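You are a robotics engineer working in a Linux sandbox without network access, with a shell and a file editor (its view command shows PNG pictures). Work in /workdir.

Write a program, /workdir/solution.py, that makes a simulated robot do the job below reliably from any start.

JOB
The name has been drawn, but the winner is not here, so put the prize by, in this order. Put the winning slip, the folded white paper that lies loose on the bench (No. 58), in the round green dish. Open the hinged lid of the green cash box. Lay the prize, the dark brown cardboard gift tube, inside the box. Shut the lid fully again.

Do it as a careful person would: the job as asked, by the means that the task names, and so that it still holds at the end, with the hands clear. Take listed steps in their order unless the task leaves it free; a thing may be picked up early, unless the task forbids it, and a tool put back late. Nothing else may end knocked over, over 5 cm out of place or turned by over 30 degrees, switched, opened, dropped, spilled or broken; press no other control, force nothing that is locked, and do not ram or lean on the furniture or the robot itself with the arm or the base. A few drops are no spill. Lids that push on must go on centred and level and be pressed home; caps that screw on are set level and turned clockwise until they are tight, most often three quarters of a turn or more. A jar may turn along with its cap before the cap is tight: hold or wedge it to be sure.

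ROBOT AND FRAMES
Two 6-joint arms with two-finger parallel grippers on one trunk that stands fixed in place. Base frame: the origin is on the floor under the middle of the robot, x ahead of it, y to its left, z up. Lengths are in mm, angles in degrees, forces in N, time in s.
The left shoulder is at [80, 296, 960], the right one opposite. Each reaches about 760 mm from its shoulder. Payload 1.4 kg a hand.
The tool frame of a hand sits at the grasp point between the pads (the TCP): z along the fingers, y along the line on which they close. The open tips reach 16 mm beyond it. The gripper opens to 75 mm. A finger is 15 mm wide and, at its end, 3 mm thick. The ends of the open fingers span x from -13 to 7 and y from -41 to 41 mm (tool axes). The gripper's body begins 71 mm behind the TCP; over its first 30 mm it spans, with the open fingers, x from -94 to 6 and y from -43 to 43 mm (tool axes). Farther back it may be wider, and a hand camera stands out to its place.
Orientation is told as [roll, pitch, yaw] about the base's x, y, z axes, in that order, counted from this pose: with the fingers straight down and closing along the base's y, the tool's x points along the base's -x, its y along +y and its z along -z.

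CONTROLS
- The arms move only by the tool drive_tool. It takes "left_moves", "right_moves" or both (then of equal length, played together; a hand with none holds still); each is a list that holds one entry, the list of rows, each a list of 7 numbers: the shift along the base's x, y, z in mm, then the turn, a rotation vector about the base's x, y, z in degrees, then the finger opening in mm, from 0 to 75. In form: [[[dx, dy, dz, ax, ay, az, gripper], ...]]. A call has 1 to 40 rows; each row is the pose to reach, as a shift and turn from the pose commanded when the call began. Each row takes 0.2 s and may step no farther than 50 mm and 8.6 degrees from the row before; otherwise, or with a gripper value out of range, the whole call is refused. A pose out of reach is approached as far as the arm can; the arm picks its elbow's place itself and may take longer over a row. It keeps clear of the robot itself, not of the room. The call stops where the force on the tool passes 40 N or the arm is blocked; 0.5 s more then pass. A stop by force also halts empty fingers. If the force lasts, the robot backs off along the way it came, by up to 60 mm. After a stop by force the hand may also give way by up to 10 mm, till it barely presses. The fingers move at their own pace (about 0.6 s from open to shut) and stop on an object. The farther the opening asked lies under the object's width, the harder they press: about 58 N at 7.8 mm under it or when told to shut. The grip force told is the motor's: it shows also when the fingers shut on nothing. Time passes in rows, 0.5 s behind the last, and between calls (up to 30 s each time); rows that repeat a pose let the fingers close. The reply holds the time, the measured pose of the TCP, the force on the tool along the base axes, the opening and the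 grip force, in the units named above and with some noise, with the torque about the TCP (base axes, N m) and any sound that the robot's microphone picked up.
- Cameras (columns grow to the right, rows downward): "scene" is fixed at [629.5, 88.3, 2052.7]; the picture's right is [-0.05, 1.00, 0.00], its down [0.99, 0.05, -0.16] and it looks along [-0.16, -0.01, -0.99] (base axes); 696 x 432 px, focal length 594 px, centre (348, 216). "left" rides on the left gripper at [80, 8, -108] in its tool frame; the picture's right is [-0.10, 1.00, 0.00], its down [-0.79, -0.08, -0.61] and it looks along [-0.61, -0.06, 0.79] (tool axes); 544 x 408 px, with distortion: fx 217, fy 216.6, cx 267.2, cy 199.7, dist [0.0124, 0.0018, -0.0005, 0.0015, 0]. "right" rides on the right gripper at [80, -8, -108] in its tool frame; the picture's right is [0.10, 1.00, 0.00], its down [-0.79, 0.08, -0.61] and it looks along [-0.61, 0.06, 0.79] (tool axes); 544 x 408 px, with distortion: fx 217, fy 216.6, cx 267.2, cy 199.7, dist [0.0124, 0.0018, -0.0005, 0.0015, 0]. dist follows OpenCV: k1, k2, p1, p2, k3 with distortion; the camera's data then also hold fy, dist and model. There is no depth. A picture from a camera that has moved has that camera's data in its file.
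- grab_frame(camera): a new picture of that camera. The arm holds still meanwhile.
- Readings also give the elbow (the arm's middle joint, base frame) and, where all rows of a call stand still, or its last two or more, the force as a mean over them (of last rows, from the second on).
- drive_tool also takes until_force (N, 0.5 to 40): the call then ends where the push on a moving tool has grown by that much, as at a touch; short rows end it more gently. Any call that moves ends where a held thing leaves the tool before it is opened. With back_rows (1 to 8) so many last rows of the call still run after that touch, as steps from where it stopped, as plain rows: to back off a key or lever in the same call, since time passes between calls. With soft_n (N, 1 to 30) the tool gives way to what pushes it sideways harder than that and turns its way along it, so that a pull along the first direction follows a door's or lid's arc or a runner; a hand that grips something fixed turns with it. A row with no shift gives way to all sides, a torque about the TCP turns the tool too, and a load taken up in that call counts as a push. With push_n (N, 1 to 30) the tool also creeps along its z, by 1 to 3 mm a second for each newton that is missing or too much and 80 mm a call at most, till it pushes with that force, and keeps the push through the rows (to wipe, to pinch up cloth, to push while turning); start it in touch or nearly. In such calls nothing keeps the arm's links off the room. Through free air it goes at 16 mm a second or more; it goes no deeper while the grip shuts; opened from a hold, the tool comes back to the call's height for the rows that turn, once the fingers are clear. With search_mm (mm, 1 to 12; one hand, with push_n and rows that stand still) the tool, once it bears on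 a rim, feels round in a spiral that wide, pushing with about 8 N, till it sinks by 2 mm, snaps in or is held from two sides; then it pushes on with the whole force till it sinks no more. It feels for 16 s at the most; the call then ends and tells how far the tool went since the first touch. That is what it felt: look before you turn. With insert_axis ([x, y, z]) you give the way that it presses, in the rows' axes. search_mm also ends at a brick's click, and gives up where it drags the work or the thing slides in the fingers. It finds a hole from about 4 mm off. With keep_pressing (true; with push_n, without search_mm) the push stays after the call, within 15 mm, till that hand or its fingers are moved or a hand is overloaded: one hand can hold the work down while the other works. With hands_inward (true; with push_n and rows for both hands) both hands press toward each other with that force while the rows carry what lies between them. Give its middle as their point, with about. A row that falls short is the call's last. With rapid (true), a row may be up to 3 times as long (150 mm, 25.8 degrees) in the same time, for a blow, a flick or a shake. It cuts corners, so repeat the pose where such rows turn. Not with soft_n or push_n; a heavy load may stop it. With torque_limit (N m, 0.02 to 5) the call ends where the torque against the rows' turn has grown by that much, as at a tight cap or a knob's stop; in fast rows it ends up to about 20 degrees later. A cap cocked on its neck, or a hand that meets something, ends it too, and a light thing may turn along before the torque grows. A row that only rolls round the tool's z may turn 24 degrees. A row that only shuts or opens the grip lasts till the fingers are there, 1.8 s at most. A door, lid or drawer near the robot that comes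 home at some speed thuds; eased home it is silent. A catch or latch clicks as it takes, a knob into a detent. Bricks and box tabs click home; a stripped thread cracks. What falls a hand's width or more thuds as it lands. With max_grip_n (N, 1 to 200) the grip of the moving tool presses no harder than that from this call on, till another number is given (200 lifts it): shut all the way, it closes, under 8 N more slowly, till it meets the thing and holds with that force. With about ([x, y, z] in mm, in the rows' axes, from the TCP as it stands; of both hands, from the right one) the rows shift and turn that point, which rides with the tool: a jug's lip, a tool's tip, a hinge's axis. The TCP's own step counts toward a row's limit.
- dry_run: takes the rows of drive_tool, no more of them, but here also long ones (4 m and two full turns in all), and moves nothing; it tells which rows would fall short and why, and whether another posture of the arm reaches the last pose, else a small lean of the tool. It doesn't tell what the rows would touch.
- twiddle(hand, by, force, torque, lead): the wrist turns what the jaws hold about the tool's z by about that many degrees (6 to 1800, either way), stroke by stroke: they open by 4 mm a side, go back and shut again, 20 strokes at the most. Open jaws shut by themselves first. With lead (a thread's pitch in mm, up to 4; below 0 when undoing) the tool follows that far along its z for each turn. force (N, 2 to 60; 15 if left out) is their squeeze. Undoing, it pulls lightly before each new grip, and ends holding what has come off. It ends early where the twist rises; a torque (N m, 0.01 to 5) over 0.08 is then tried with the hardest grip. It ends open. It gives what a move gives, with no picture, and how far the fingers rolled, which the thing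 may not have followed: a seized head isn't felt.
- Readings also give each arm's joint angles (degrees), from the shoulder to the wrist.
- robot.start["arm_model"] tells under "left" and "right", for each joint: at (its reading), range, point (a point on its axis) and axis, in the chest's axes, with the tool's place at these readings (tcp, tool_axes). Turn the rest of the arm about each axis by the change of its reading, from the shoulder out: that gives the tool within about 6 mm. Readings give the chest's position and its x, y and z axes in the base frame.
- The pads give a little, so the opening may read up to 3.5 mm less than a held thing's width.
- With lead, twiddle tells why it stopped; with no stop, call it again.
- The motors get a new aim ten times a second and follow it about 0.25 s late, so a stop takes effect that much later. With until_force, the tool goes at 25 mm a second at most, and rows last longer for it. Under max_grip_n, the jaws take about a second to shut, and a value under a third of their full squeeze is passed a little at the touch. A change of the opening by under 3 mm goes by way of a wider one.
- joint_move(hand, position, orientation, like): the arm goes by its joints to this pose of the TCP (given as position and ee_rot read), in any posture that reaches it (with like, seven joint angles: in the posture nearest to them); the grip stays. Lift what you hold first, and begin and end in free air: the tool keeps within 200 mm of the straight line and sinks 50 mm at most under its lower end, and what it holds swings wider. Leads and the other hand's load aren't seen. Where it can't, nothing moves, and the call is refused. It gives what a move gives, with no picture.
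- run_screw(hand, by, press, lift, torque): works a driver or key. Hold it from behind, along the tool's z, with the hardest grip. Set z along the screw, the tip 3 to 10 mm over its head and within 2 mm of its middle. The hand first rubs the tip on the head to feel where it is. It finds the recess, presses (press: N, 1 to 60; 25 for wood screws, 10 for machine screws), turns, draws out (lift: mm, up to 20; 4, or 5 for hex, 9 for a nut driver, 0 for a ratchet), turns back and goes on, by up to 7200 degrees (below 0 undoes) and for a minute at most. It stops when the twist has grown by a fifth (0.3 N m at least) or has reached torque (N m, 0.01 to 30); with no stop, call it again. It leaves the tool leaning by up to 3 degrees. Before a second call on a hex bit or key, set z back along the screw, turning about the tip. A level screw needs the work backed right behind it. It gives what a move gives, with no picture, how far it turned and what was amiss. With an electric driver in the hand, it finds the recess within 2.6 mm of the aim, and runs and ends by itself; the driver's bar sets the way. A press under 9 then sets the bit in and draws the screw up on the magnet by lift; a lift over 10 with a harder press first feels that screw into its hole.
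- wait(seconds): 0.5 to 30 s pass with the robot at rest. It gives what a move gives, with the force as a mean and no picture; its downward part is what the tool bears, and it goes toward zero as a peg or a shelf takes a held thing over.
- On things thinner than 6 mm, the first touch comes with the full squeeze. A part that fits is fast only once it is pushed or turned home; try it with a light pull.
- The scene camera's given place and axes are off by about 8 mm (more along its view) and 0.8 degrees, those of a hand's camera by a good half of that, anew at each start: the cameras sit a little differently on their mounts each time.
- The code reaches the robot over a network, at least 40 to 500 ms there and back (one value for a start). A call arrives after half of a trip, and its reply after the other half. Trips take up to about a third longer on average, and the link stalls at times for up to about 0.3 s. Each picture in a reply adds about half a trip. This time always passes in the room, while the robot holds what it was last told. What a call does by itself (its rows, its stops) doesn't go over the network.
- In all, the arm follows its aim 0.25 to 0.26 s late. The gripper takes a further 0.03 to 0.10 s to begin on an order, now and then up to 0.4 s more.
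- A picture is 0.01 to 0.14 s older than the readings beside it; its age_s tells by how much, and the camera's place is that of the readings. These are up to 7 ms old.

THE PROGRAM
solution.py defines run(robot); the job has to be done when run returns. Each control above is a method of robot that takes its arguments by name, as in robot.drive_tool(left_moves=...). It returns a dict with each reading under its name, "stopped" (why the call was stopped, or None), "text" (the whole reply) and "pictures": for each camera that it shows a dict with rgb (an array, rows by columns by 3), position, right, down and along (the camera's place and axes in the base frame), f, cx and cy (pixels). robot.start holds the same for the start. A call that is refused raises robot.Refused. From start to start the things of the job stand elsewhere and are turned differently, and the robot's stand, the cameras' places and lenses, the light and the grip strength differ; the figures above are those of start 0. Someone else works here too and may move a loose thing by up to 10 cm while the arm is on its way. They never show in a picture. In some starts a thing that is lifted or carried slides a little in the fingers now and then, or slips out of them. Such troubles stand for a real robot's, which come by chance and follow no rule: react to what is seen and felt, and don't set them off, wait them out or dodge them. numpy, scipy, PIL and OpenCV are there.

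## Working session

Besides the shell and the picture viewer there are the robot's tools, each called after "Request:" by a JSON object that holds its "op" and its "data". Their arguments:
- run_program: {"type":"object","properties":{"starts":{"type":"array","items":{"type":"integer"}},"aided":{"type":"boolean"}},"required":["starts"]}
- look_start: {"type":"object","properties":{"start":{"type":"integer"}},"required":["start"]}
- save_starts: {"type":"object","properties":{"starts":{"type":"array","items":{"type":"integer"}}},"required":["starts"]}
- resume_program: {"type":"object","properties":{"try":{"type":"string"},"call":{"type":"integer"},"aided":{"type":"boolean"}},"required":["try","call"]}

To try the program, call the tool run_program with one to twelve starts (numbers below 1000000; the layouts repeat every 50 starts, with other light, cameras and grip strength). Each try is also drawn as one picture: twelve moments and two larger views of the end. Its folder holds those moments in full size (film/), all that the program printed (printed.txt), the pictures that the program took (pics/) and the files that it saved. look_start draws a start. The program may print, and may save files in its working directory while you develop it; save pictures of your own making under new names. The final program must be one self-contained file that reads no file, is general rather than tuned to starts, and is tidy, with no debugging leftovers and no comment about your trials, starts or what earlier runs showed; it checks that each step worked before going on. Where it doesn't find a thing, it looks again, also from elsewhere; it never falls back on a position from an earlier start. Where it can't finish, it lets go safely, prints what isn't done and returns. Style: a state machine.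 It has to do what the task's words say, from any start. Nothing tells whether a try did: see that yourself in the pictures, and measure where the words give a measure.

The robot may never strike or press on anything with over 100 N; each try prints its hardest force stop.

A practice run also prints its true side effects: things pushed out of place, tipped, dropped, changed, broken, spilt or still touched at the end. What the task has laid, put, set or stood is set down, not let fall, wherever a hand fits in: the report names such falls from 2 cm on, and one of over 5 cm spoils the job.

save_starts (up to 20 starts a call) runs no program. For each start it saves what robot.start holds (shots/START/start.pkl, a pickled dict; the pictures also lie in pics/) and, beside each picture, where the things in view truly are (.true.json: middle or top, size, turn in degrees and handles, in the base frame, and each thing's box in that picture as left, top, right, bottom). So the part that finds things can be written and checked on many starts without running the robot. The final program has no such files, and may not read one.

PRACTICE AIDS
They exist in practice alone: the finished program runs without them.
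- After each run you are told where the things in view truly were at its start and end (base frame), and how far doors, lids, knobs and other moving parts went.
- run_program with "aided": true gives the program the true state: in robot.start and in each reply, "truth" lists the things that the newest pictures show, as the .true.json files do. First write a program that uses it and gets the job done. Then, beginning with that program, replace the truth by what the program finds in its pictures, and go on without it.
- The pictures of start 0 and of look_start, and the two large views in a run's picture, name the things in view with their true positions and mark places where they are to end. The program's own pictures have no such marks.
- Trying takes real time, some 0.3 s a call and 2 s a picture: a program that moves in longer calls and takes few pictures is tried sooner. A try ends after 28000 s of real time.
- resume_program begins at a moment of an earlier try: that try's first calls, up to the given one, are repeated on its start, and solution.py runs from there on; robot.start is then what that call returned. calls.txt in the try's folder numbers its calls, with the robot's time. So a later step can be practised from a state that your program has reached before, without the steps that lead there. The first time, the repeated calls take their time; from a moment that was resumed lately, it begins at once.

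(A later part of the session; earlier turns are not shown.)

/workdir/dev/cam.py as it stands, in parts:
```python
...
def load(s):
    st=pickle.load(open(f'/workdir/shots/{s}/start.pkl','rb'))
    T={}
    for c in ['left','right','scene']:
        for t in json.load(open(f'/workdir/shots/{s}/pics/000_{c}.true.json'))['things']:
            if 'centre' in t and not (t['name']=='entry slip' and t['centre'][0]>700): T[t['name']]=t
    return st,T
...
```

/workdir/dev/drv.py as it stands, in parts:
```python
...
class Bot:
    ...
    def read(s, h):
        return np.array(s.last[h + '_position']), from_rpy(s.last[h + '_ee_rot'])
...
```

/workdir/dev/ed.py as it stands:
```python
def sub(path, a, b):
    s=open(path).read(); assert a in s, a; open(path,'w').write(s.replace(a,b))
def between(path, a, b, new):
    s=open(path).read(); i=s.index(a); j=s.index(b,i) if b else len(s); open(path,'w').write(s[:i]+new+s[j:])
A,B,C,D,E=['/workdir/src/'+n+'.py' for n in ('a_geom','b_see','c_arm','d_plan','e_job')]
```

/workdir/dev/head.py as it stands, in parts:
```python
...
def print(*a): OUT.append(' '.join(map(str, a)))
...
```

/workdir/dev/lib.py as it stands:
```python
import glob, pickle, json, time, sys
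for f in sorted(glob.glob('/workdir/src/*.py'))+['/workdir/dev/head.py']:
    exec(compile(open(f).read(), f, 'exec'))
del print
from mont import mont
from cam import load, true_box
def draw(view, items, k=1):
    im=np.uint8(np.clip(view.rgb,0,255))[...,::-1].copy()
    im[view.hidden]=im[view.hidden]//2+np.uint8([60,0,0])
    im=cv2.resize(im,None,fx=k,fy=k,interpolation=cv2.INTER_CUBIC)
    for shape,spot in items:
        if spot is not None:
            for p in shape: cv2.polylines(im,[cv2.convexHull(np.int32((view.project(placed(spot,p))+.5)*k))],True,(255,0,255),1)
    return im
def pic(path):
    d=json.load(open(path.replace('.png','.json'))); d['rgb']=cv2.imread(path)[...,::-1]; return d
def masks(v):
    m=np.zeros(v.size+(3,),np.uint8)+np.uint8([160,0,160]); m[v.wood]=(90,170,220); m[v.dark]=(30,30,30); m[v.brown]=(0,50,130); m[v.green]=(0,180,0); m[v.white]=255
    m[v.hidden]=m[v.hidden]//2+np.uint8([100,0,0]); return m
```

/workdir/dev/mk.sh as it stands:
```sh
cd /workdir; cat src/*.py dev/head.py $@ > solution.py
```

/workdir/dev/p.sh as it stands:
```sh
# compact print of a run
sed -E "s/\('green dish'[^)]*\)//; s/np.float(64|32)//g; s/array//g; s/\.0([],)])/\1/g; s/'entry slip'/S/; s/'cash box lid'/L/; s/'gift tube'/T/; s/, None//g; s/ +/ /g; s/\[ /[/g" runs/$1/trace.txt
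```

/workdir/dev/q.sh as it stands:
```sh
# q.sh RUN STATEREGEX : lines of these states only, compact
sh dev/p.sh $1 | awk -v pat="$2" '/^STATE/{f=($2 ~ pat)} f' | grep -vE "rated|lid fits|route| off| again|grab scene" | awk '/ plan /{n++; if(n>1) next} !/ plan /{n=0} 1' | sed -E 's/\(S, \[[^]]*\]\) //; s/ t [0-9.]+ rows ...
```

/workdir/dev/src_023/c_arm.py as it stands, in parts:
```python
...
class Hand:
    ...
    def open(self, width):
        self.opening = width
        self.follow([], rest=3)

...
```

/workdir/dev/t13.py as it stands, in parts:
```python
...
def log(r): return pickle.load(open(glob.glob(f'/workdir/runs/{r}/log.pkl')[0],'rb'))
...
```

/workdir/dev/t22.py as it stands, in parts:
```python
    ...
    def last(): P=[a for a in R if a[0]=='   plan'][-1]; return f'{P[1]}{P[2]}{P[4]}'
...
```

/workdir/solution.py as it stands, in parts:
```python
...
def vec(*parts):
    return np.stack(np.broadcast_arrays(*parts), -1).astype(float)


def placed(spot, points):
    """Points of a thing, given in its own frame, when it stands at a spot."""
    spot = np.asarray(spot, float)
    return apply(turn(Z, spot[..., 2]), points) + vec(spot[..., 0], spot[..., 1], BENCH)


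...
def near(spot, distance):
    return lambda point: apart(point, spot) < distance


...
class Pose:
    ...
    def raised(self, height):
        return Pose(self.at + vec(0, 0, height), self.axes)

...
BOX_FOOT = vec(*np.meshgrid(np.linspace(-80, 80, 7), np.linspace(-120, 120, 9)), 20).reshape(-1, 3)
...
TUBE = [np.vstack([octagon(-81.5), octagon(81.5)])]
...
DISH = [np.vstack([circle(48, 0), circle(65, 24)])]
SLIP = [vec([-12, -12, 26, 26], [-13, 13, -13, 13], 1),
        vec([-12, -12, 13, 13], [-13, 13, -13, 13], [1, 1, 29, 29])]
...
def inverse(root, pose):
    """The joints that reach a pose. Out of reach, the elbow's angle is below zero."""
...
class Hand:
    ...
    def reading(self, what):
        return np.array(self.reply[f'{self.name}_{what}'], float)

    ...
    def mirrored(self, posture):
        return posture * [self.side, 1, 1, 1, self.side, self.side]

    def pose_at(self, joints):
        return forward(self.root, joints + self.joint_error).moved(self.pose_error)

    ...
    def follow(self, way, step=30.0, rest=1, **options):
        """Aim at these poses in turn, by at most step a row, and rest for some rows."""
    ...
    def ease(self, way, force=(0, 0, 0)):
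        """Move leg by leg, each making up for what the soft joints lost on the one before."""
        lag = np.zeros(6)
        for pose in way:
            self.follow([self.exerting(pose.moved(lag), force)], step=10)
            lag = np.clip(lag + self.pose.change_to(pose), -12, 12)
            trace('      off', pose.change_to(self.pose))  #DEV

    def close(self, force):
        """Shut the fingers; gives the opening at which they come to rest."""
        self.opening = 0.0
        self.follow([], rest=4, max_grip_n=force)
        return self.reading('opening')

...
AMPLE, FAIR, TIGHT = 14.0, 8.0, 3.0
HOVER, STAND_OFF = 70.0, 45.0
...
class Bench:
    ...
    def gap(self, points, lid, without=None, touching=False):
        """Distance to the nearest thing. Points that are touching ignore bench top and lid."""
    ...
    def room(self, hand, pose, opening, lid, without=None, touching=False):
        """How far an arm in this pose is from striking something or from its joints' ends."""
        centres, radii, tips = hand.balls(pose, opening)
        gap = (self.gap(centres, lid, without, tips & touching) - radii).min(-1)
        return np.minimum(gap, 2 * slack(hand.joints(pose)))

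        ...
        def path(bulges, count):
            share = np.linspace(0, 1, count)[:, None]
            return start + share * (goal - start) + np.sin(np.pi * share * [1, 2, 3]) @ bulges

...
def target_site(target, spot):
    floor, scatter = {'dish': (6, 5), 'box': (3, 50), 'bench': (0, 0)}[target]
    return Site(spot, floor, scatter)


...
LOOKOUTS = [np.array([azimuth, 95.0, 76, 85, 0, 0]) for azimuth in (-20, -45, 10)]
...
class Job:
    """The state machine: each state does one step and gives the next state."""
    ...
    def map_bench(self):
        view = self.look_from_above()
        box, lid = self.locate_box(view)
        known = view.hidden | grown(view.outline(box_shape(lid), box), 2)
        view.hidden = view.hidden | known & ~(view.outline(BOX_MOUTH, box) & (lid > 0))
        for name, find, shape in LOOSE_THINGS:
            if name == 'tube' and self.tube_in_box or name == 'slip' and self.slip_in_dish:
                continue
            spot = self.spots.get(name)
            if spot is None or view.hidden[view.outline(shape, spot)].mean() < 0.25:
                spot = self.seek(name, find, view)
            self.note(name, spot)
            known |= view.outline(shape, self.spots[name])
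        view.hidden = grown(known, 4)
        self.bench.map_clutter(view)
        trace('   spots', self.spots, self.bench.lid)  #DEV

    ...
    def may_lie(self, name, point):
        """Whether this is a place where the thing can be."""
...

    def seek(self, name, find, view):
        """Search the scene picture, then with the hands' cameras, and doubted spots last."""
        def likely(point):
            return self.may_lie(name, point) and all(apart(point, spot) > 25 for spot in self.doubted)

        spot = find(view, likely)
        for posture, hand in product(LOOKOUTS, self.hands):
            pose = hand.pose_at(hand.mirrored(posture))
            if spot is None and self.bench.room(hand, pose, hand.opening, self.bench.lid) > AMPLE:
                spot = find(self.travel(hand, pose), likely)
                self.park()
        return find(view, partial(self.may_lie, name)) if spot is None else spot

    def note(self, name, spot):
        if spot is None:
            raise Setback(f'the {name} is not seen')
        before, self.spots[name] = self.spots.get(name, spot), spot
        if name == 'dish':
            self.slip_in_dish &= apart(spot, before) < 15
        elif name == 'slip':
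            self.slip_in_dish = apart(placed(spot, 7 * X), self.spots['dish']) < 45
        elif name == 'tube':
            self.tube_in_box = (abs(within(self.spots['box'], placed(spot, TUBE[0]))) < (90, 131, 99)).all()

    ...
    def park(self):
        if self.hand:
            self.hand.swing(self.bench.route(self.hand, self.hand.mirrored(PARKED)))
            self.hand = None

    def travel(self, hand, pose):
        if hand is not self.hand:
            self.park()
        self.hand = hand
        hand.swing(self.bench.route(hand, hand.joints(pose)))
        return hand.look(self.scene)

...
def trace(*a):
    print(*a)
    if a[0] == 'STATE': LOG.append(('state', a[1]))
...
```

```bash
cd /workdir && sh dev/q.sh 025_start103 'lay' | head -20; sh dev/p.sh 025_start110 | grep -B12 -A12 "Setback in pick" | cut -c1-200; ls runs/025_start103/pics | head -20
```

```text
STATE lay
 plan ['right', (180,)] [49.2 0. 0. 0. 12.7 -0.2 0. ] 13.0 15.0
 17 r n 20 aim [484. -173. 1025.] err [-2.4 -1.4 -1. ] [0.1 0.4 0.3] F [-6. -6. -3.] open 1.5 30.3 slack 30 
 18 grab right (L, -0, [504, 140, 964]) (T, [414, 404, 930], 37)
 match [2.4 9.7 -9.3 -3. 3. 0.6] agreement 0.91 10658
 surprise [-0.4 -1.2 0.3 -0.3 0.5 0.3]
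 19 r n 3 aim [484. -173. 1010.] err [-0.6 -0.4 1.5] [0.4 0.2 0.1] F [1. -0. 1.] open 1.5 30.5 slack 34 
 20 r n 4 aim [485. -173. 983.] err [-0.6 -0.2 4. ] [0.7 -0.1 0.2] F [1. 0. 2.] open 1.5 30.1 slack 40 
 21 r n 4 aim [485. -173. 961.] err [-0.3 -0.1 5.5] [0.5 -0.2 0.1] F [-1. -1. 2.] open 1.5 30.3 slack 42 
 22 r n 3 aim [485. -173. 949.] err [0.9 0.6 4.5] [0.3 -0.4 0.1] F [0. -1. 2.] open 1.5 30.3 slack 42 
 23 r n 3 aim [485. -173. 949.] err [0.8 0.6 4.5] [0.3 -0.4 0.1] F [0. 0. 1.] open 62.3 0.0 slack 42 
 24 r n 8 aim [484. -173. 1025.] err [-0.1 -1. -6.9] [-0.6 0.8 -0.2] F [-1. -1. -3.] open 62.3 0.0 slack 31 
 25 grab right (L, -0, [504, 140, 964]) (T, [414, 404, 930], 37)
 match [2.1 10.4 -9.3 -3. 3.1 0.7] agreement 0.9 11074
 surprise [-0.2 0.8 -0.1 -0. 0. 0. ]
 26 r n 3 aim [484. -173. 1010.] err [0.4 -0.1 -2.7] [-0.5 0.6 -0.2] F [4. 3. 1.] open 62.3 0.2 slack 33 
 27 r n 4 aim [484. -173. 987.] err [0.2 -0.7 -3.1] [-0.6 0.4 -0.1] F [0. 0. 0.] open 62.3 0.0 slack 40 
 28 r n 3 aim [484. -173. 968.] err [0.8 -0.8 3.4] [-0.3 -0.4 -0.4] F [0. -0. 1.] open 62.3 0.1 slack 42 
 29 r n 3 aim [484. -172. 951.] err [1. -0.1 6.5] [0.1 -1. -0.2] F [0. 2. 2.] open 62.3 0.1 slack 43 
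 30 r n 4 aim [484. -172. 951.] err [-1.2 -0.6 1.2] [-0.2 -0. -0.2] F [-2. -2. -0.] open 0.8 0.1 slack 43 
 spots {'box': ([639.2, 195.7, 264.5]), 'dish': ([506.8, -145. , -158.5]), 'tube': ([506.6, 394. , -148. ]), 'slip': ([505.3, -142.8, 114.9])} 105.0
STATE choose
STATE plan_tube
 plan ['left', (180, 180)] [44.9 -24. 0. 0. 0. -4.2 0. -3.4 0.6 -82.4 -0.2 0. ] 10.8 14.2
STATE pick
 route left [20.2 14.6] ((0.3610718681112593), (14.58626191129099)) [0. 0. 0. 0. 0. 0.]
 42 l t 113.6 rows 12 aim [481. 379. 1003.] err [-4.2 2.5 0.2] [-0.1 0.5 0.2] F [0. -1. 1.] open 61.5 0.0 slack 49 
 43 grab left (S, [496, -138, 922]) (L, 105, [642, 282, 964]) (T, [497, 393, 930], -147)
 match [1.7 1.8 5.2 -0.2 -2.4 0.4] agreement 0.97 11144
 surprise [-0.3 0.5 0.5 -0.4 -0.1 -0.1]
 rated [(0.77, [488, 384, -147])]
 seen None planned [506.6 394. 32. ]
Setback in pick: the tube is not where it was
STATE recover
 44 l t 115.8 rows 3 aim [481. 379. 1004.] err [-3.6 1.6 0.2] [-0.1 0.3 -0.1] F [-3. -0. -1.] open 61.5 0.0 slack 49 
 45 grab scene (S, [496, -138, 922]) (L, 105, [642, 282, 964]) (T, [497, 393, 930], -147)
 lid fits {0.0: (([655.5, 296.1, 257.8]), (6616.5)), 105.0: (([640.3, 196.4, 264.7]), (11156))} 1.0
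STATE survey
 route left [19. 20.] ((0.3976875681745659), (18.96262165541549)) [0. 0. 0. 0. 0. 0.]
 46 l t 119.3 rows 12 aim [177. 447. 1048.] err [3.3 3.3 -0. ] [0.8 -0.5 0.4] F [2. -0. 1.] open 61.5 0.1 slack 11 
 47 grab scene (S, [496, -138, 922]) (L, 105, [642, 282, 964]) (T, [497, 393, 930], -147)
 lid fits {0.0: (([654.7, 294.4, 258.3]), (6642)), 105.0: (([640.7, 196.4, 264.8]), (11165))} 1.0
 rated [(0.94, [507, -145, -39])]
 rated []
 route left [22.5 20. ] ((0.04112125862682308), (20)) [2.8 -1.4 -5.7 -11.6 -1.2 0.5]
000_left.json
000_left.png
000_right.json
000_right.png
000_scene.json
000_scene.png
003_left.json
003_left.png
008_right.json
008_right.png
011_scene.json
011_scene.png
014_right.json
014_right.png
024_right.json
024_right.png
033_right.json
033_right.png
043_right.json
043_right.png
```

```bash
cd /workdir && cat dev/t13.py dev/t34.py; python3 dev/t13.py 025_start110/43 025_start103/18 025_start103/25; python3 - <<'E'
import pickle
L=pickle.load(open(f'runs/025_start103/log.pkl','rb'))
n=0
for e in L:
    if e[0] in('go','left','right','scene'):
        n+=1
        if 15<=n<=35:
            print(n,e[0],e[1].get('right_opening'),[(t['centre'],t['own_corners'],t['lies_open']) for t in e[1].get('truth') or [] if t['name']=='entry slip'][:1])
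E
```

```text
from lib import *
import functools
@functools.lru_cache(None)
def log(r): return pickle.load(open(glob.glob(f'/workdir/runs/{r}/log.pkl')[0],'rb'))
def entry(f):
    r,n=f.split('/'); return next(e for e in log(r) if e[0] in('left','right','scene') and e[2]['n']==int(n))
if __name__=='__main__':
    L=[];N=[]
    for f in sys.argv[1:]:
        e=entry(f); p=e[1]['pictures'][e[0]]; v=View(p); L+=[p['rgb'][...,::-1].copy(),masks(v)]; N+=[f,'']
    mont(L,'dev/m1.png',4 if len(L)>6 else 2,0.62 if len(L)>6 else 1,N)
# replay looks up to call n; gives job, hand, view
from t13 import *
import lib
class Fake:
    def grab_frame(s,camera): return s.next
def at(f):
    run,n=f.split('/'); n=int(n); Lg=log(run); r=Fake(); r.start=Lg[0][1]; keep=lib.trace; lib.trace=lambda *a:0; j=Job(r)
    for e in Lg:
        if e[0] in('left','right','scene') and (e[0]=='scene' or e[2]['n']==n):
            for h in j.hands: vars(h).update(copy.deepcopy(e[2]['hands'][h.name]))
            j.spots.clear(); j.spots.update(e[2]['spots']); j.bench.lid=e[2]['lid']; r.next=e[1]
            v=j.look_from_above() if e[0]=='scene' else j.hands[e[0]=='right'].look(j.scene)
            if e[2]['n']==n: lib.trace=keep; return j,v
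15 go 1.5 [([435.0, -80.0, 918.0], [[410.0, -85.0, 910.0], [433.0, -92.0, 942.0], [440.0, -67.0, 940.0], [419.0, -61.0, 910.0]], 0.63)]
16 go 1.5 [([429.0, -79.0, 983.0], [[404.0, -84.0, 987.0], [433.0, -92.0, 1006.0], [440.0, -68.0, 1004.0], [412.0, -60.0, 985.0]], 0.56)]
17 go 1.5 [([490.0, -188.0, 1008.0], [[494.0, -163.0, 1012.0], [476.0, -188.0, 1031.0], [498.0, -203.0, 1029.0], [514.0, -179.0, 1010.0]], 0.55)]
18 right None [([490.0, -188.0, 1008.0], [[493.0, -162.0, 1012.0], [477.0, -187.0, 1031.0], [498.0, -203.0, 1029.0], [514.0, -178.0, 1010.0]], 0.56)]
19 go 1.5 [([493.0, -186.0, 995.0], [[497.0, -160.0, 999.0], [479.0, -185.0, 1018.0], [500.0, -201.0, 1016.0], [517.0, -176.0, 997.0]], 0.54)]
20 go 1.5 [([494.0, -185.0, 971.0], [[497.0, -160.0, 976.0], [480.0, -185.0, 994.0], [501.0, -200.0, 992.0], [518.0, -175.0, 974.0]], 0.55)]
21 go 1.5 [([495.0, -186.0, 950.0], [[499.0, -160.0, 954.0], [481.0, -185.0, 973.0], [502.0, -200.0, 971.0], [519.0, -176.0, 952.0]], 0.57)]
22 go 1.5 [([496.0, -185.0, 938.0], [[499.0, -159.0, 942.0], [482.0, -184.0, 960.0], [503.0, -200.0, 959.0], [520.0, -175.0, 940.0]], 0.53)]
23 go 62.3 [([389.0, -54.0, 936.0], [[377.0, -75.0, 910.0], [418.0, -52.0, 960.0], [402.0, -33.0, 965.0], [362.0, -55.0, 910.0]], 0.77)]
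24 go 62.3 [([385.0, -58.0, 915.0], [[365.0, -87.0, 918.0], [422.0, -49.0, 910.0], [408.0, -27.0, 912.0], [349.0, -67.0, 916.0]], 1.0)]
25 right None [([385.0, -58.0, 915.0], [[365.0, -87.0, 918.0], [422.0, -49.0, 910.0], [408.0, -27.0, 912.0], [349.0, -67.0, 916.0]], 1.0)]
26 go 62.3 [([385.0, -58.0, 915.0], [[365.0, -87.0, 918.0], [422.0, -49.0, 910.0], [408.0, -27.0, 912.0], [349.0, -67.0, 916.0]], 1.0)]
27 go 62.3 [([385.0, -58.0, 915.0], [[365.0, -87.0, 918.0], [422.0, -49.0, 910.0], [408.0, -27.0, 912.0], [349.0, -67.0, 916.0]], 1.0)]
28 go 62.3 [([385.0, -58.0, 915.0], [[365.0, -87.0, 918.0], [422.0, -49.0, 910.0], [408.0, -27.0, 912.0], [349.0, -67.0, 916.0]], 1.0)]
29 go 62.3 [([385.0, -58.0, 915.0], [[365.0, -87.0, 918.0], [422.0, -49.0, 910.0], [408.0, -27.0, 912.0], [349.0, -67.0, 916.0]], 1.0)]
30 go 0.8 [([385.0, -58.0, 915.0], [[365.0, -87.0, 918.0], [422.0, -49.0, 910.0], [408.0, -27.0, 912.0], [349.0, -67.0, 916.0]], 1.0)]
31 go 62.4 [([385.0, -58.0, 915.0], [[365.0, -87.0, 918.0], [422.0, -49.0, 910.0], [408.0, -27.0, 912.0], [349.0, -67.0, 916.0]], 1.0)]
32 go 62.4 [([385.0, -58.0, 915.0], [[365.0, -87.0, 918.0], [422.0, -49.0, 910.0], [408.0, -27.0, 912.0], [349.0, -67.0, 916.0]], 1.0)]
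33 right None [([385.0, -58.0, 915.0], [[365.0, -87.0, 918.0], [422.0, -49.0, 910.0], [408.0, -27.0, 912.0], [349.0, -67.0, 916.0]], 1.0)]
34 go 62.4 [([385.0, -58.0, 915.0], [[365.0, -87.0, 918.0], [422.0, -49.0, 910.0], [408.0, -27.0, 912.0], [349.0, -67.0, 916.0]], 1.0)]
35 scene None [([385.0, -58.0, 915.0], [[365.0, -87.0, 918.0], [422.0, -49.0, 910.0], [408.0, -27.0, 912.0], [349.0, -67.0, 916.0]], 1.0)]
```

View /workdir/dev/m1.png

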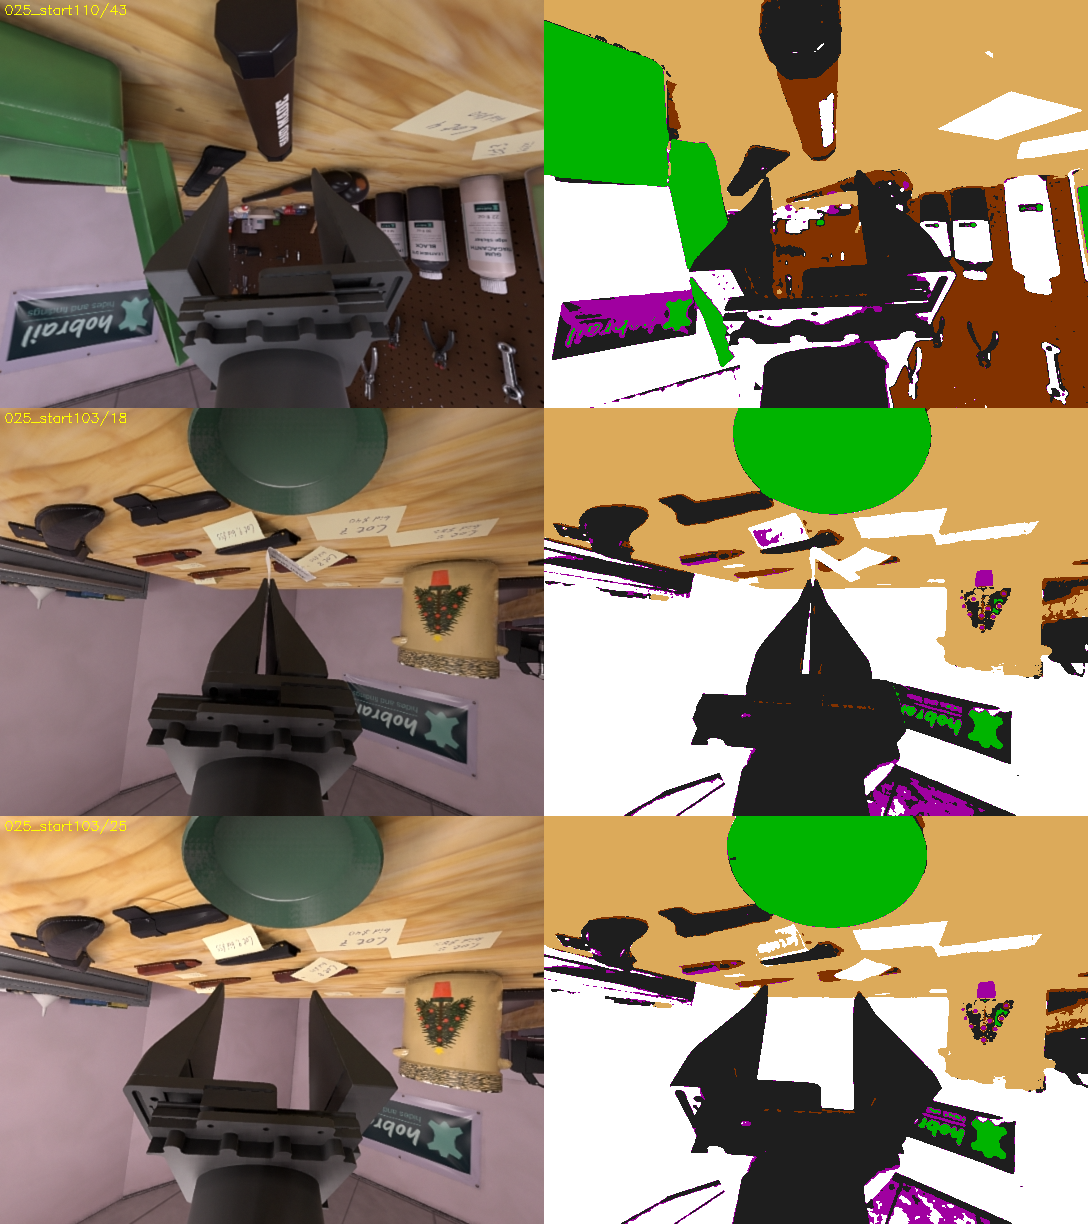

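```bash
cd /workdir && python3 - <<'E'
import sys; sys.path.insert(0,'/workdir/dev')
from ed import *
between(E,"    def seek(self, name, find, view):","    def note(self, name, spot):",'''    def sightings(self, name, find, view):
        """Search the scene picture and then with the hands' cameras, doubted spots last."""
        def doubted_at_most(times):
            return lambda at: self.may_lie(name, at) and sum(map(near(at, 25), self.doubted)) <= times

        yield find(view, doubted_at_most(0))
        yield find(view, doubted_at_most(1))
        for posture, hand in product(LOOKOUTS, self.hands):
            pose = hand.pose_at(hand.mirrored(posture))
            if self.bench.room(hand, pose, hand.opening, self.bench.lid) > AMPLE:
                closer = self.travel(hand, pose)
                self.park()
                yield find(closer, doubted_at_most(1))
        yield find(view, doubted_at_most(np.inf))

''')
sub(E,"spot = self.seek(name, find, view)","spot = next((seen for seen in self.sightings(name, find, view) if seen is not None), None)")
E
cat > dev/x6.py <<'E'

# experiment: set the slip down again and again
_lay = Job.lay
def lay(self):
    _lay(self)
    hand, thing = self.hand, self.thing
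    pose = hand.pose_at(inverse(hand.root, hand.aim)).raised(-HOVER - 2)
    staged = int(self.robot.start['right_position'][0] * 10) % 2
    S = lambda: np.array([t['centre'] for t in hand.reply.get('truth') or [] if t['name'] == 'entry slip' and t['centre'][0] < 780][:1] or [[0, 0, 0]])[0]
    for offset in (-3, 3, -6, 6, -9, 9, -12, 12):
        hand.opening = 46
        hand.ease(pose.raised([42, 12, 0])); hand.close(30); z = hand.pose.at[2]; width = hand.reading('opening')
        hand.follow([pose.raised(HOVER)], step=12)
        hand.ease(pose.raised(z - pose.at[2] + offset + np.array([55, 30, 10, 0]))); before = S(); dz = hand.pose.at[2] - z
        if staged: hand.open(7)
        hand.open(62); hand.follow([pose.raised(HOVER)], step=12)
        print('Done staged', staged, 'dz', round(dz, 1), 'width', width, 'moved', S() - before)
        if np.linalg.norm((S() - before)[:2]) > 15: break
    return None
Job.lay = lay
E
sh dev/mk.sh dev/x6.py && python3 -c "import ast;ast.parse(open('solution.py').read())"
```

```text
(no output)
```

Request:
{"op": "run_program", "data": {"starts": [103,104,105,107,108,109], "aided": true}}

```text
start 103: the program ran to its end; ended at 225 s after 113 calls; force stops 0; side effects: none; picture: runs/026_start103/film.png
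truly, at the start (base frame, mm): entry slip middle [432.0, -80.0, 918.0], its own corners [[408.0, -85.0, 910.0], [420.0, -90.0, 939.0], [429.0, -65.0, 939.0], [417.0, -61.0, 910.0]], 61% lying open; green dish middle [489.0, -192.0, 922.0], turned -11.0 degrees; cash box lid middle [519.0, 53.0, 986.0], turned to -0.0 degrees (shut 0.0, open 105.0); gift tube middle [414.0, 404.0, 930.0], turned 37.0 degrees; narrow sheath middle [505.0, -354.0, 919.0], turned -99.0 degrees; cash box middle [519.0, 55.0, 936.0], turned 10.0 degrees; yellow note middle [596.0, -324.0, 919.0], its own corners [[561.0, -278.0, 910.0], [570.0, -377.0, 910.0], [631.0, -372.0, 910.0], [622.0, -272.0, 910.0]], 94% lying open; yellow note middle [450.0, 550.0, 910.0], its own corners [[404.0, 595.0, 910.0], [422.0, 492.0, 910.0], [497.0, 505.0, 910.0], [478.0, 608.0, 910.0]], 100% lying open; yellow note middle [646.0, -176.0, 910.0], its own corners [[618.0, -118.0, 910.0], [600.0, -221.0, 910.0], [674.0, -234.0, 910.0], [693.0, -131.0, 911.0]], 100% lying open; short sheath middle [653.0, -349.0, 918.0], turned 99.0 degrees; curved sheath middle [474.0, -630.0, 926.0], turned -79.0 degrees; yellow note middle [710.0, -87.0, 910.0], its own corners [[683.0, -35.0, 910.0], [687.0, -140.0, 910.0], [738.0, -139.0, 911.0], [734.0, -34.0, 910.0]], 100% lying open
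truly, at the end (base frame, mm): entry slip middle [494.0, -189.0, 923.0], its own corners [[486.0, -161.0, 914.0], [481.0, -199.0, 948.0], [506.0, -199.0, 948.0], [512.0, -167.0, 914.0]], 60% lying open; green dish middle [489.0, -192.0, 922.0], turned -11.0 degrees; cash box lid middle [519.0, 53.0, 986.0], turned to -0.0 degrees (shut 0.0, open 105.0); gift tube middle [414.0, 404.0, 930.0], turned 37.0 degrees; yellow note middle [646.0, -176.0, 910.0], its own corners [[618.0, -118.0, 910.0], [600.0, -221.0, 910.0], [674.0, -234.0, 910.0], [693.0, -131.0, 911.0]], 100% lying open; narrow sheath middle [505.0, -354.0, 919.0], turned -99.0 degrees; yellow note middle [596.0, -324.0, 919.0], its own corners [[561.0, -278.0, 910.0], [570.0, -377.0, 910.0], [631.0, -372.0, 910.0], [622.0, -272.0, 910.0]], 94% lying open; short sheath middle [653.0, -349.0, 918.0], turned 99.0 degrees; cash box middle [519.0, 55.0, 936.0], turned 10.0 degrees; yellow note middle [710.0, -87.0, 910.0], its own corners [[683.0, -35.0, 910.0], [687.0, -140.0, 910.0], [738.0, -139.0, 911.0], [734.0, -34.0, 910.0]], 100% lying open; yellow note middle [751.0, -262.0, 920.0], its own corners [[699.0, -237.0, 910.0], [754.0, -320.0, 923.0], [803.0, -287.0, 928.0], [749.0, -204.0, 914.0]], 100% lying open; yellow note middle [450.0, 550.0, 910.0], its own corners [[404.0, 595.0, 910.0], [422.0, 492.0, 910.0], [497.0, 505.0, 910.0], [478.0, 608.0, 910.0]], 100% lying open; wide sheath middle [781.0, -282.0, 918.0], turned -88.0 degrees; stoneware crock middle [895.0, -55.0, 1005.0], turned -98.0 degrees; russet sheath middle [645.0, -584.0, 919.0], turned -90.0 degrees
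truly, parts that move: cash box lid turns from 0 (shut) to 105 (open) degrees: -0 at the start, -0 to -0 on the way, -0 at the end
Done staged 0 dz -2.4 width 1.4 moved [0. 0. 2.]
Done staged 0 dz 2.6 width 1.2 moved [ 0.  2. -3.]
Done staged 0 dz -6.6 width 1.6 moved [-1. -5.  2.]
Done staged 0 dz 4.9 width 1.3 moved [ 1.  4. -2.]
Done staged 0 dz -7.1 width 1.3 moved [ 0. -3.  2.]
Done staged 0 dz 9.9 width 1.3 moved [ 0. -2. -9.]
Done staged 0 dz -6.8 width 1.5 moved [ 0. -3.  3.]
Done staged 0 dz 11.3 width 1.6 moved [ -1.  -3. -10.]
Done: the slip is in the dish and the tube is shut in the box.

start 104: the program ran to its end; ended at 202 s after 113 calls; force stops 0; side effects: none; picture: runs/026_start104/film.png
truly, at the start (base frame, mm): entry slip middle [482.0, -80.0, 918.0], its own corners [[458.0, -85.0, 910.0], [470.0, -90.0, 939.0], [479.0, -65.0, 939.0], [467.0, -61.0, 910.0]], 61% lying open; green dish middle [510.0, -189.0, 922.0], turned 93.0 degrees; cash box lid middle [561.0, 103.0, 986.0], turned to -0.0 degrees (shut 0.0, open 105.0); gift tube middle [459.0, 343.0, 930.0], turned -100.0 degrees; narrow sheath middle [555.0, -354.0, 919.0], turned -99.0 degrees; yellow note middle [500.0, 550.0, 910.0], its own corners [[454.0, 595.0, 910.0], [472.0, 492.0, 910.0], [547.0, 505.0, 910.0], [528.0, 608.0, 910.0]], 100% lying open; cash box middle [563.0, 103.0, 936.0], turned -92.0 degrees; yellow note middle [646.0, -324.0, 919.0], its own corners [[611.0, -278.0, 910.0], [620.0, -377.0, 910.0], [681.0, -372.0, 910.0], [672.0, -272.0, 910.0]], 94% lying open; short sheath middle [703.0, -349.0, 918.0], turned 99.0 degrees; yellow note middle [696.0, -176.0, 910.0], its own corners [[668.0, -118.0, 910.0], [650.0, -221.0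, 910.0], [724.0, -234.0, 910.0], [743.0, -131.0, 911.0]], 100% lying open; curved sheath middle [524.0, -630.0, 926.0], turned -79.0 degrees
truly, at the end (base frame, mm): entry slip middle [521.0, -187.0, 923.0], its own corners [[501.0, -166.0, 914.0], [515.0, -204.0, 947.0], [538.0, -191.0, 946.0], [526.0, -159.0, 914.0]], 63% lying open; green dish middle [510.0, -189.0, 922.0], turned 93.0 degrees; cash box lid middle [561.0, 103.0, 986.0], turned to -0.0 degrees (shut 0.0, open 105.0); gift tube middle [459.0, 343.0, 930.0], turned -100.0 degrees; narrow sheath middle [555.0, -354.0, 919.0], turned -99.0 degrees; yellow note middle [646.0, -324.0, 919.0], its own corners [[611.0, -278.0, 910.0], [620.0, -377.0, 910.0], [681.0, -372.0, 910.0], [672.0, -272.0, 910.0]], 94% lying open; yellow note middle [696.0, -176.0, 910.0], its own corners [[668.0, -118.0, 910.0], [650.0, -221.0, 910.0], [724.0, -234.0, 910.0], [743.0, -131.0, 911.0]], 100% lying open; short sheath middle [703.0, -349.0, 918.0], turned 99.0 degrees; yellow note middle [760.0, -87.0, 910.0], its own corners [[733.0, -35.0, 910.0], [737.0, -140.0, 910.0], [788.0, -139.0, 911.0], [784.0, -34.0, 910.0]], 100% lying open; cash box middle [563.0, 103.0, 936.0], turned -92.0 degrees; yellow note middle [801.0, -262.0, 920.0], its own corners [[749.0, -237.0, 910.0], [804.0, -320.0, 923.0], [853.0, -287.0, 928.0], [799.0, -204.0, 914.0]], 100% lying open; wide sheath middle [831.0, -282.0, 918.0], turned -88.0 degrees; yellow note middle [500.0, 550.0, 910.0], its own corners [[454.0, 595.0, 910.0], [472.0, 492.0, 910.0], [547.0, 505.0, 910.0], [528.0, 608.0, 910.0]], 100% lying open; yellow note middle [500.0, 700.0, 910.0], its own corners [[484.0, 761.0, 910.0], [446.0, 668.0, 910.0], [517.0, 639.0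, 910.0], [554.0, 732.0, 910.0]], 100% lying open
truly, parts that move: cash box lid turns from 0 (shut) to 105 (open) degrees: -0 at the start, -0 to -0 on the way, -0 at the end
Done staged 0 dz -3.4 width 1.4 moved [ 1. -1.  2.]
Done staged 0 dz 1.5 width 1.6 moved [-1.  1. -1.]
Done staged 0 dz -6.1 width 1.3 moved [ 1. -2.  3.]
Done staged 0 dz 1.2 width 1.6 moved [0. 1. 0.]
Done staged 0 dz -5.4 width 1.7 moved [1. 0. 2.]
Done staged 0 dz 7.6 width 1.4 moved [ 0. -3. -6.]
Done staged 0 dz -7.3 width 1.3 moved [ 0. -2.  3.]
Done staged 0 dz 11.9 width 1.6 moved [  4.  -5. -10.]
Done: the slip is in the dish and the tube is shut in the box.

start 105: the program ran to its end; ended at 125 s after 61 calls; force stops 0; side effects: none; picture: runs/026_start105/film.png
truly, at the start (base frame, mm): entry slip middle [432.0, -80.0, 918.0], its own corners [[408.0, -85.0, 910.0], [420.0, -90.0, 939.0], [429.0, -65.0, 939.0], [417.0, -61.0, 910.0]], 61% lying open; green dish middle [453.0, -174.0, 922.0], turned 170.0 degrees; cash box lid middle [614.0, 159.0, 986.0], turned to -0.0 degrees (shut 0.0, open 105.0); gift tube middle [506.0, 335.0, 930.0], turned 176.0 degrees; narrow sheath middle [505.0, -354.0, 919.0], turned -99.0 degrees; yellow note middle [596.0, -324.0, 919.0], its own corners [[561.0, -278.0, 910.0], [570.0, -377.0, 910.0], [631.0, -372.0, 910.0], [622.0, -272.0, 910.0]], 94% lying open; cash box middle [616.0, 159.0, 936.0], turned -95.0 degrees; curved sheath middle [474.0, -630.0, 926.0], turned -79.0 degrees; yellow note middle [450.0, 550.0, 910.0], its own corners [[404.0, 595.0, 910.0], [422.0, 492.0, 910.0], [497.0, 505.0, 910.0], [478.0, 608.0, 910.0]], 100% lying open; short sheath middle [653.0, -349.0, 918.0], turned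 99.0 degrees; yellow note middle [646.0, -176.0, 910.0], its own corners [[618.0, -118.0, 910.0], [600.0, -221.0, 910.0], [674.0, -234.0, 910.0], [693.0, -131.0, 911.0]], 100% lying open; russet sheath middle [645.0, -584.0, 919.0], turned -90.0 degrees
truly, at the end (base frame, mm): entry slip middle [491.0, -196.0, 926.0], its own corners [[495.0, -230.0, 933.0], [466.0, -173.0, 914.0], [490.0, -163.0, 914.0], [518.0, -218.0, 932.0]], 97% lying open; green dish middle [453.0, -174.0, 922.0], turned 170.0 degrees; cash box lid middle [614.0, 159.0, 986.0], turned to -0.0 degrees (shut 0.0, open 105.0); gift tube middle [506.0, 335.0, 930.0], turned 176.0 degrees; yellow note middle [646.0, -176.0, 910.0], its own corners [[618.0, -118.0, 910.0], [600.0, -221.0, 910.0], [674.0, -234.0, 910.0], [693.0, -131.0, 911.0]], 100% lying open; narrow sheath middle [505.0, -354.0, 919.0], turned -99.0 degrees; yellow note middle [596.0, -324.0, 919.0], its own corners [[561.0, -278.0, 910.0], [570.0, -377.0, 910.0], [631.0, -372.0, 910.0], [622.0, -272.0, 910.0]], 94% lying open; short sheath middle [653.0, -349.0, 918.0], turned 99.0 degrees; yellow note middle [710.0, -87.0, 910.0], its own corners [[683.0, -35.0, 910.0], [687.0, -140.0, 910.0], [738.0, -139.0, 911.0], [734.0, -34.0, 910.0]], 100% lying open; yellow note middle [751.0, -262.0, 920.0], its own corners [[699.0, -237.0, 910.0], [754.0, -320.0, 923.0], [803.0, -287.0, 928.0], [749.0, -204.0, 914.0]], 100% lying open; wide sheath middle [781.0, -282.0, 918.0], turned -88.0 degrees; cash box middle [616.0, 159.0, 936.0], turned -95.0 degrees
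truly, parts that move: cash box lid turns from 0 (shut) to 105 (open) degrees: -0 at the start, -0 to -0 on the way, -0 at the end
Done staged 1 dz -2.5 width 1.6 moved [0. 0. 2.]
Done staged 1 dz 1.3 width 1.5 moved [ 1.  4. -7.]
Done staged 1 dz -3.2 width 0.0 moved [ 25. -20.   7.]
Done: the slip is in the dish and the tube is shut in the box.

start 107: the program ran to its end; ended at 184 s after 100 calls; force stops 0; side effects: none; picture: runs/026_start107/film.png
truly, at the start (base frame, mm): entry slip middle [382.0, -30.0, 918.0], its own corners [[358.0, -35.0, 910.0], [370.0, -40.0, 939.0], [379.0, -15.0, 939.0], [367.0, -11.0, 910.0]], 61% lying open; green dish middle [402.0, -143.0, 922.0], turned 96.0 degrees; cash box lid middle [555.0, 153.0, 986.0], turned to -0.0 degrees (shut 0.0, open 105.0); gift tube middle [410.0, 427.0, 930.0], turned -41.0 degrees; curved sheath middle [424.0, -580.0, 926.0], turned -79.0 degrees; narrow sheath middle [455.0, -304.0, 919.0], turned -99.0 degrees; cash box middle [555.0, 155.0, 936.0], turned -1.0 degrees; yellow note middle [400.0, 600.0, 910.0], its own corners [[354.0, 645.0, 910.0], [372.0, 542.0, 910.0], [447.0, 555.0, 910.0], [428.0, 658.0, 910.0]], 100% lying open; yellow note middle [546.0, -274.0, 919.0], its own corners [[511.0, -228.0, 910.0], [520.0, -327.0, 910.0], [581.0, -322.0, 910.0], [572.0, -222.0, 910.0]], 94% lying open; russet sheath middle [595.0, -534.0, 919.0], turned -90.0 degrees; short sheath middle [603.0, -299.0, 918.0], turned 99.0 degrees
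truly, at the end (base frame, mm): entry slip middle [400.0, -118.0, 921.0], its own corners [[384.0, -104.0, 915.0], [385.0, -108.0, 936.0], [410.0, -104.0, 938.0], [409.0, -100.0, 914.0]], 56% lying open; green dish middle [402.0, -143.0, 922.0], turned 96.0 degrees; cash box lid middle [555.0, 153.0, 986.0], turned to -0.0 degrees (shut 0.0, open 105.0); gift tube middle [410.0, 427.0, 930.0], turned -41.0 degrees; narrow sheath middle [455.0, -304.0, 919.0], turned -99.0 degrees; yellow note middle [546.0, -274.0, 919.0], its own corners [[511.0, -228.0, 910.0], [520.0, -327.0, 910.0], [581.0, -322.0, 910.0], [572.0, -222.0, 910.0]], 94% lying open; yellow note middle [596.0, -126.0, 910.0], its own corners [[568.0, -68.0, 910.0], [550.0, -171.0, 910.0], [624.0, -184.0, 910.0], [643.0, -81.0, 911.0]], 100% lying open; short sheath middle [603.0, -299.0, 918.0], turned 99.0 degrees; yellow note middle [660.0, -37.0, 910.0], its own corners [[633.0, 15.0, 910.0], [637.0, -90.0, 910.0], [688.0, -89.0, 911.0], [684.0, 16.0, 910.0]], 100% lying open; yellow note middle [400.0, 600.0, 910.0], its own corners [[354.0, 645.0, 910.0], [372.0, 542.0, 910.0], [447.0, 555.0, 910.0], [428.0, 658.0, 910.0]], 100% lying open; yellow note middle [701.0, -212.0, 920.0], its own corners [[649.0, -187.0, 910.0], [704.0, -270.0, 923.0], [753.0, -237.0, 928.0], [699.0, -154.0, 914.0]], 100% lying open; cash box middle [555.0, 155.0, 936.0], turned -1.0 degrees; wide sheath middle [731.0, -232.0, 918.0], turned -88.0 degrees
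truly, parts that move: cash box lid turns from 0 (shut) to 105 (open) degrees: -0 at the start, -0 to -0 on the way, -0 at the end
Done staged 0 dz -1.2 width 1.5 moved [ 2. -6.  2.]
Done staged 0 dz 1.5 width 1.5 moved [-1.  2. -2.]
Done staged 0 dz -3.6 width 1.6 moved [ 1. -3.  2.]
Done staged 0 dz 5.5 width 1.3 moved [ 0.  1. -6.]
Done staged 0 dz -6.8 width 1.3 moved [ 1. -4.  2.]
Done staged 0 dz 12.3 width 1.4 moved [  1.  -4. -12.]
Done staged 0 dz -7.2 width 1.5 moved [-6. 21. -4.]
Done: the slip is in the dish and the tube is shut in the box.

start 108: the program ran to its end; ended at 217 s after 111 calls; force stops 0; side effects: none; picture: runs/026_start108/film.png
truly, at the start (base frame, mm): entry slip middle [382.0, -30.0, 918.0], its own corners [[358.0, -35.0, 910.0], [370.0, -40.0, 939.0], [379.0, -15.0, 939.0], [367.0, -11.0, 910.0]], 61% lying open; green dish middle [458.0, -140.0, 922.0], turned 168.0 degrees; cash box lid middle [544.0, 171.0, 986.0], turned to -0.0 degrees (shut 0.0, open 105.0); gift tube middle [417.0, 373.0, 930.0], turned 148.0 degrees; curved sheath middle [424.0, -580.0, 926.0], turned -79.0 degrees; cash box middle [542.0, 171.0, 936.0], turned 88.0 degrees; narrow sheath middle [455.0, -304.0, 919.0], turned -99.0 degrees; yellow note middle [400.0, 600.0, 910.0], its own corners [[354.0, 645.0, 910.0], [372.0, 542.0, 910.0], [447.0, 555.0, 910.0], [428.0, 658.0, 910.0]], 100% lying open; russet sheath middle [595.0, -534.0, 919.0], turned -90.0 degrees; yellow note middle [546.0, -274.0, 919.0], its own corners [[511.0, -228.0, 910.0], [520.0, -327.0, 910.0], [581.0, -322.0, 910.0], [572.0, -222.0, 910.0]], 94% lying open; short sheath middle [603.0, -299.0, 918.0], turned 99.0 degrees
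truly, at the end (base frame, mm): entry slip middle [463.0, -125.0, 925.0], its own corners [[440.0, -100.0, 914.0], [458.0, -146.0, 950.0], [483.0, -140.0, 948.0], [464.0, -92.0, 918.0]], 77% lying open; green dish middle [458.0, -140.0, 922.0], turned 168.0 degrees; cash box lid middle [544.0, 171.0, 986.0], turned to -0.0 degrees (shut 0.0, open 105.0); gift tube middle [417.0, 373.0, 930.0], turned 148.0 degrees; yellow note middle [596.0, -126.0, 910.0], its own corners [[568.0, -68.0, 910.0], [550.0, -171.0, 910.0], [624.0, -184.0, 910.0], [643.0, -81.0, 911.0]], 100% lying open; yellow note middle [546.0, -274.0, 919.0], its own corners [[511.0, -228.0, 910.0], [520.0, -327.0, 910.0], [581.0, -322.0, 910.0], [572.0, -222.0, 910.0]], 94% lying open; narrow sheath middle [455.0, -304.0, 919.0], turned -99.0 degrees; short sheath middle [603.0, -299.0, 918.0], turned 99.0 degrees; yellow note middle [660.0, -37.0, 910.0], its own corners [[633.0, 15.0, 910.0], [637.0, -90.0, 910.0], [688.0, -89.0, 911.0], [684.0, 16.0, 910.0]], 100% lying open; yellow note middle [701.0, -212.0, 920.0], its own corners [[649.0, -187.0, 910.0], [704.0, -270.0, 923.0], [753.0, -237.0, 928.0], [699.0, -154.0, 914.0]], 100% lying open; yellow note middle [400.0, 600.0, 910.0], its own corners [[354.0, 645.0, 910.0], [372.0, 542.0, 910.0], [447.0, 555.0, 910.0], [428.0, 658.0, 910.0]], 100% lying open; wide sheath middle [731.0, -232.0, 918.0], turned -88.0 degrees; cash box middle [542.0, 171.0, 936.0], turned 88.0 degrees; stoneware crock middle [845.0, -5.0, 1005.0], turned -98.0 degrees; russet sheath middle [595.0, -534.0, 919.0], turned -90.0 degrees
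truly, parts that move: cash box lid turns from 0 (shut) to 105 (open) degrees: -0 at the start, -0 to -0 on the way, -0 at the end
Done staged 0 dz -3.0 width 1.7 moved [1. 6. 2.]
Done staged 0 dz 4.6 width 1.5 moved [-1.  0. -5.]
Done staged 0 dz -5.4 width 1.6 moved [ 2. -1.  2.]
Done staged 0 dz 4.7 width 1.5 moved [ 0. -1. -4.]
Done staged 0 dz -5.7 width 1.7 moved [ 1. -2.  2.]
Done staged 0 dz 7.0 width 1.4 moved [ 1. -2. -6.]
Done staged 0 dz -7.4 width 1.5 moved [-1. -1.  3.]
Done staged 0 dz 9.6 width 1.3 moved [ 1. -2. -4.]
Done: the slip is in the dish and the tube is shut in the box.

start 109: the program ran to its end; ended at 226 s after 113 calls; force stops 0; side effects: none; picture: runs/026_start109/film.png
truly, at the start (base frame, mm): entry slip middle [432.0, -180.0, 918.0], its own corners [[408.0, -185.0, 910.0], [420.0, -190.0, 939.0], [429.0, -165.0, 939.0], [417.0, -161.0, 910.0]], 61% lying open; green dish middle [510.0, -270.0, 922.0], turned -90.0 degrees; cash box lid middle [605.0, 70.0, 986.0], turned to -0.0 degrees (shut 0.0, open 105.0); gift tube middle [391.0, 144.0, 930.0], turned -66.0 degrees; yellow note middle [450.0, 450.0, 910.0], its own corners [[404.0, 495.0, 910.0], [422.0, 392.0, 910.0], [497.0, 405.0, 910.0], [478.0, 508.0, 910.0]], 100% lying open; yellow note middle [450.0, 600.0, 910.0], its own corners [[434.0, 661.0, 910.0], [396.0, 568.0, 910.0], [467.0, 539.0, 910.0], [504.0, 632.0, 910.0]], 100% lying open; narrow sheath middle [505.0, -454.0, 919.0], turned -99.0 degrees; yellow note middle [596.0, -424.0, 919.0], its own corners [[561.0, -378.0, 910.0], [570.0, -477.0, 910.0], [631.0, -472.0, 910.0], [622.0, -372.0, 910.0]], 94% lying open; yellow note middle [646.0, -276.0, 910.0], its own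 corners [[618.0, -218.0, 910.0], [600.0, -321.0, 910.0], [674.0, -334.0, 910.0], [693.0, -231.0, 911.0]], 100% lying open; short sheath middle [653.0, -449.0, 918.0], turned 99.0 degrees; yellow note middle [710.0, -187.0, 910.0], its own corners [[683.0, -135.0, 910.0], [687.0, -240.0, 910.0], [738.0, -239.0, 911.0], [734.0, -134.0, 910.0]], 100% lying open; cash box middle [605.0, 68.0, 936.0], turned 170.0 degrees
truly, at the end (base frame, mm): entry slip middle [518.0, -265.0, 923.0], its own corners [[500.0, -243.0, 916.0], [504.0, -278.0, 944.0], [529.0, -275.0, 950.0], [526.0, -237.0, 914.0]], 62% lying open; green dish middle [510.0, -270.0, 922.0], turned -90.0 degrees; cash box lid middle [605.0, 70.0, 986.0], turned to -0.0 degrees (shut 0.0, open 105.0); gift tube middle [391.0, 144.0, 930.0], turned -66.0 degrees; yellow note middle [646.0, -276.0, 910.0], its own corners [[618.0, -218.0, 910.0], [600.0, -321.0, 910.0], [674.0, -334.0, 910.0], [693.0, -231.0, 911.0]], 100% lying open; yellow note middle [596.0, -424.0, 919.0], its own corners [[561.0, -378.0, 910.0], [570.0, -477.0, 910.0], [631.0, -472.0, 910.0], [622.0, -372.0, 910.0]], 94% lying open; narrow sheath middle [505.0, -454.0, 919.0], turned -99.0 degrees; yellow note middle [710.0, -187.0, 910.0], its own corners [[683.0, -135.0, 910.0], [687.0, -240.0, 910.0], [738.0, -239.0, 911.0], [734.0, -134.0, 910.0]], 100% lying open; short sheath middle [653.0, -449.0, 918.0], turned 99.0 degrees; yellow note middle [751.0, -362.0, 920.0], its own corners [[699.0, -337.0, 910.0], [754.0, -420.0, 923.0], [803.0, -387.0, 928.0], [749.0, -304.0, 914.0]], 100% lying open; yellow note middle [450.0, 450.0, 910.0], its own corners [[404.0, 495.0, 910.0], [422.0, 392.0, 910.0], [497.0, 405.0, 910.0], [478.0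, 508.0, 910.0]], 100% lying open; wide sheath middle [781.0, -382.0, 918.0], turned -88.0 degrees; cash box middle [605.0, 68.0, 936.0], turned 170.0 degrees; stoneware crock middle [895.0, -155.0, 1005.0], turned -98.0 degrees; entry slip middle [895.0, -193.0, 926.0], its own corners [[874.0, -205.0, 918.0], [887.0, -206.0, 947.0], [888.0, -180.0, 947.0], [875.0, -179.0, 918.0]], 55% lying open; entry slip middle [897.0, -161.0, 926.0], its own corners [[910.0, -182.0, 918.0], [910.0, -170.0, 946.0], [884.0, -169.0, 946.0], [884.0, -181.0, 918.0]], 65% lying open
truly, parts that move: cash box lid turns from 0 (shut) to 105 (open) degrees: -0 at the start, -0 to -0 on the way, -0 at the end
Done staged 0 dz -1.6 width 1.5 moved [-2. -6.  2.]
Done staged 0 dz 4.1 width 1.7 moved [ 0.  3. -4.]
Done staged 0 dz -5.5 width 1.5 moved [-1. -5.  2.]
Done staged 0 dz 8.3 width 1.6 moved [ 2. -4. -8.]
Done staged 0 dz -6.7 width 1.7 moved [-2.  0.  3.]
Done staged 0 dz 10.9 width 1.6 moved [  0.  -4. -10.]
Done staged 0 dz -6.9 width 1.6 moved [-1. -2.  2.]
Done staged 0 dz 10.6 width 1.7 moved [  5.  -2. -11.]
Done: the slip is in the dish and the tube is shut in the box.
```

```bash
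cd /workdir && python3 - <<'E'
import sys; sys.path.insert(0,'/workdir/dev')
from ed import *
sub(D,"'dish': (6, 5)","'dish': (4, 5)")
E
cat > dev/x7.py <<'E'

# experiment: believe each thing to be elsewhere once
MOST_SETBACKS, MOST_STEPS = 9, 90
SHIFTED = set()
def wrap(state, names):
    orig = getattr(Job, state)
    def f(self):
        for name in names(self):
            if (state, name) not in SHIFTED:
                SHIFTED.add((state, name))
                rng = np.random.default_rng(int(self.spots['box'][0] * 10) + len(SHIFTED))
                shape = {'slip': SLIP[0], 'dish': DISH[0], 'tube': TUBE[0], 'box': BOX_FOOT}[name]
                for _ in range(200):
                    a, r = rng.uniform(0, 6.3), rng.uniform(15, 100)
                    s = self.spots[name] + vec(r * np.cos(a), r * np.sin(a), rng.uniform(-15, 15))
                    p = placed(s, shape)
                    if self.bench.gap(p, self.bench.lid, name, True).min() > 12 and p[:, 0].min() > self.bench.edge + 20:
                        trace('SHIFT', name, s - self.spots[name]); self.spots[name] = s; break
        return orig(self)
    f.__name__ = state
    setattr(Job, state, f)
wrap('plan_slip', lambda j: ['slip'])
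wrap('plan_tube', lambda j: ['tube'])
wrap('open_lid', lambda j: ['box'])
wrap('lay', lambda j: [j.target] if j.target != 'bench' else [])
E
sh dev/mk.sh dev/x7.py && python3 -c "import ast;ast.parse(open('solution.py').read())"
```

```text
(no output)
```

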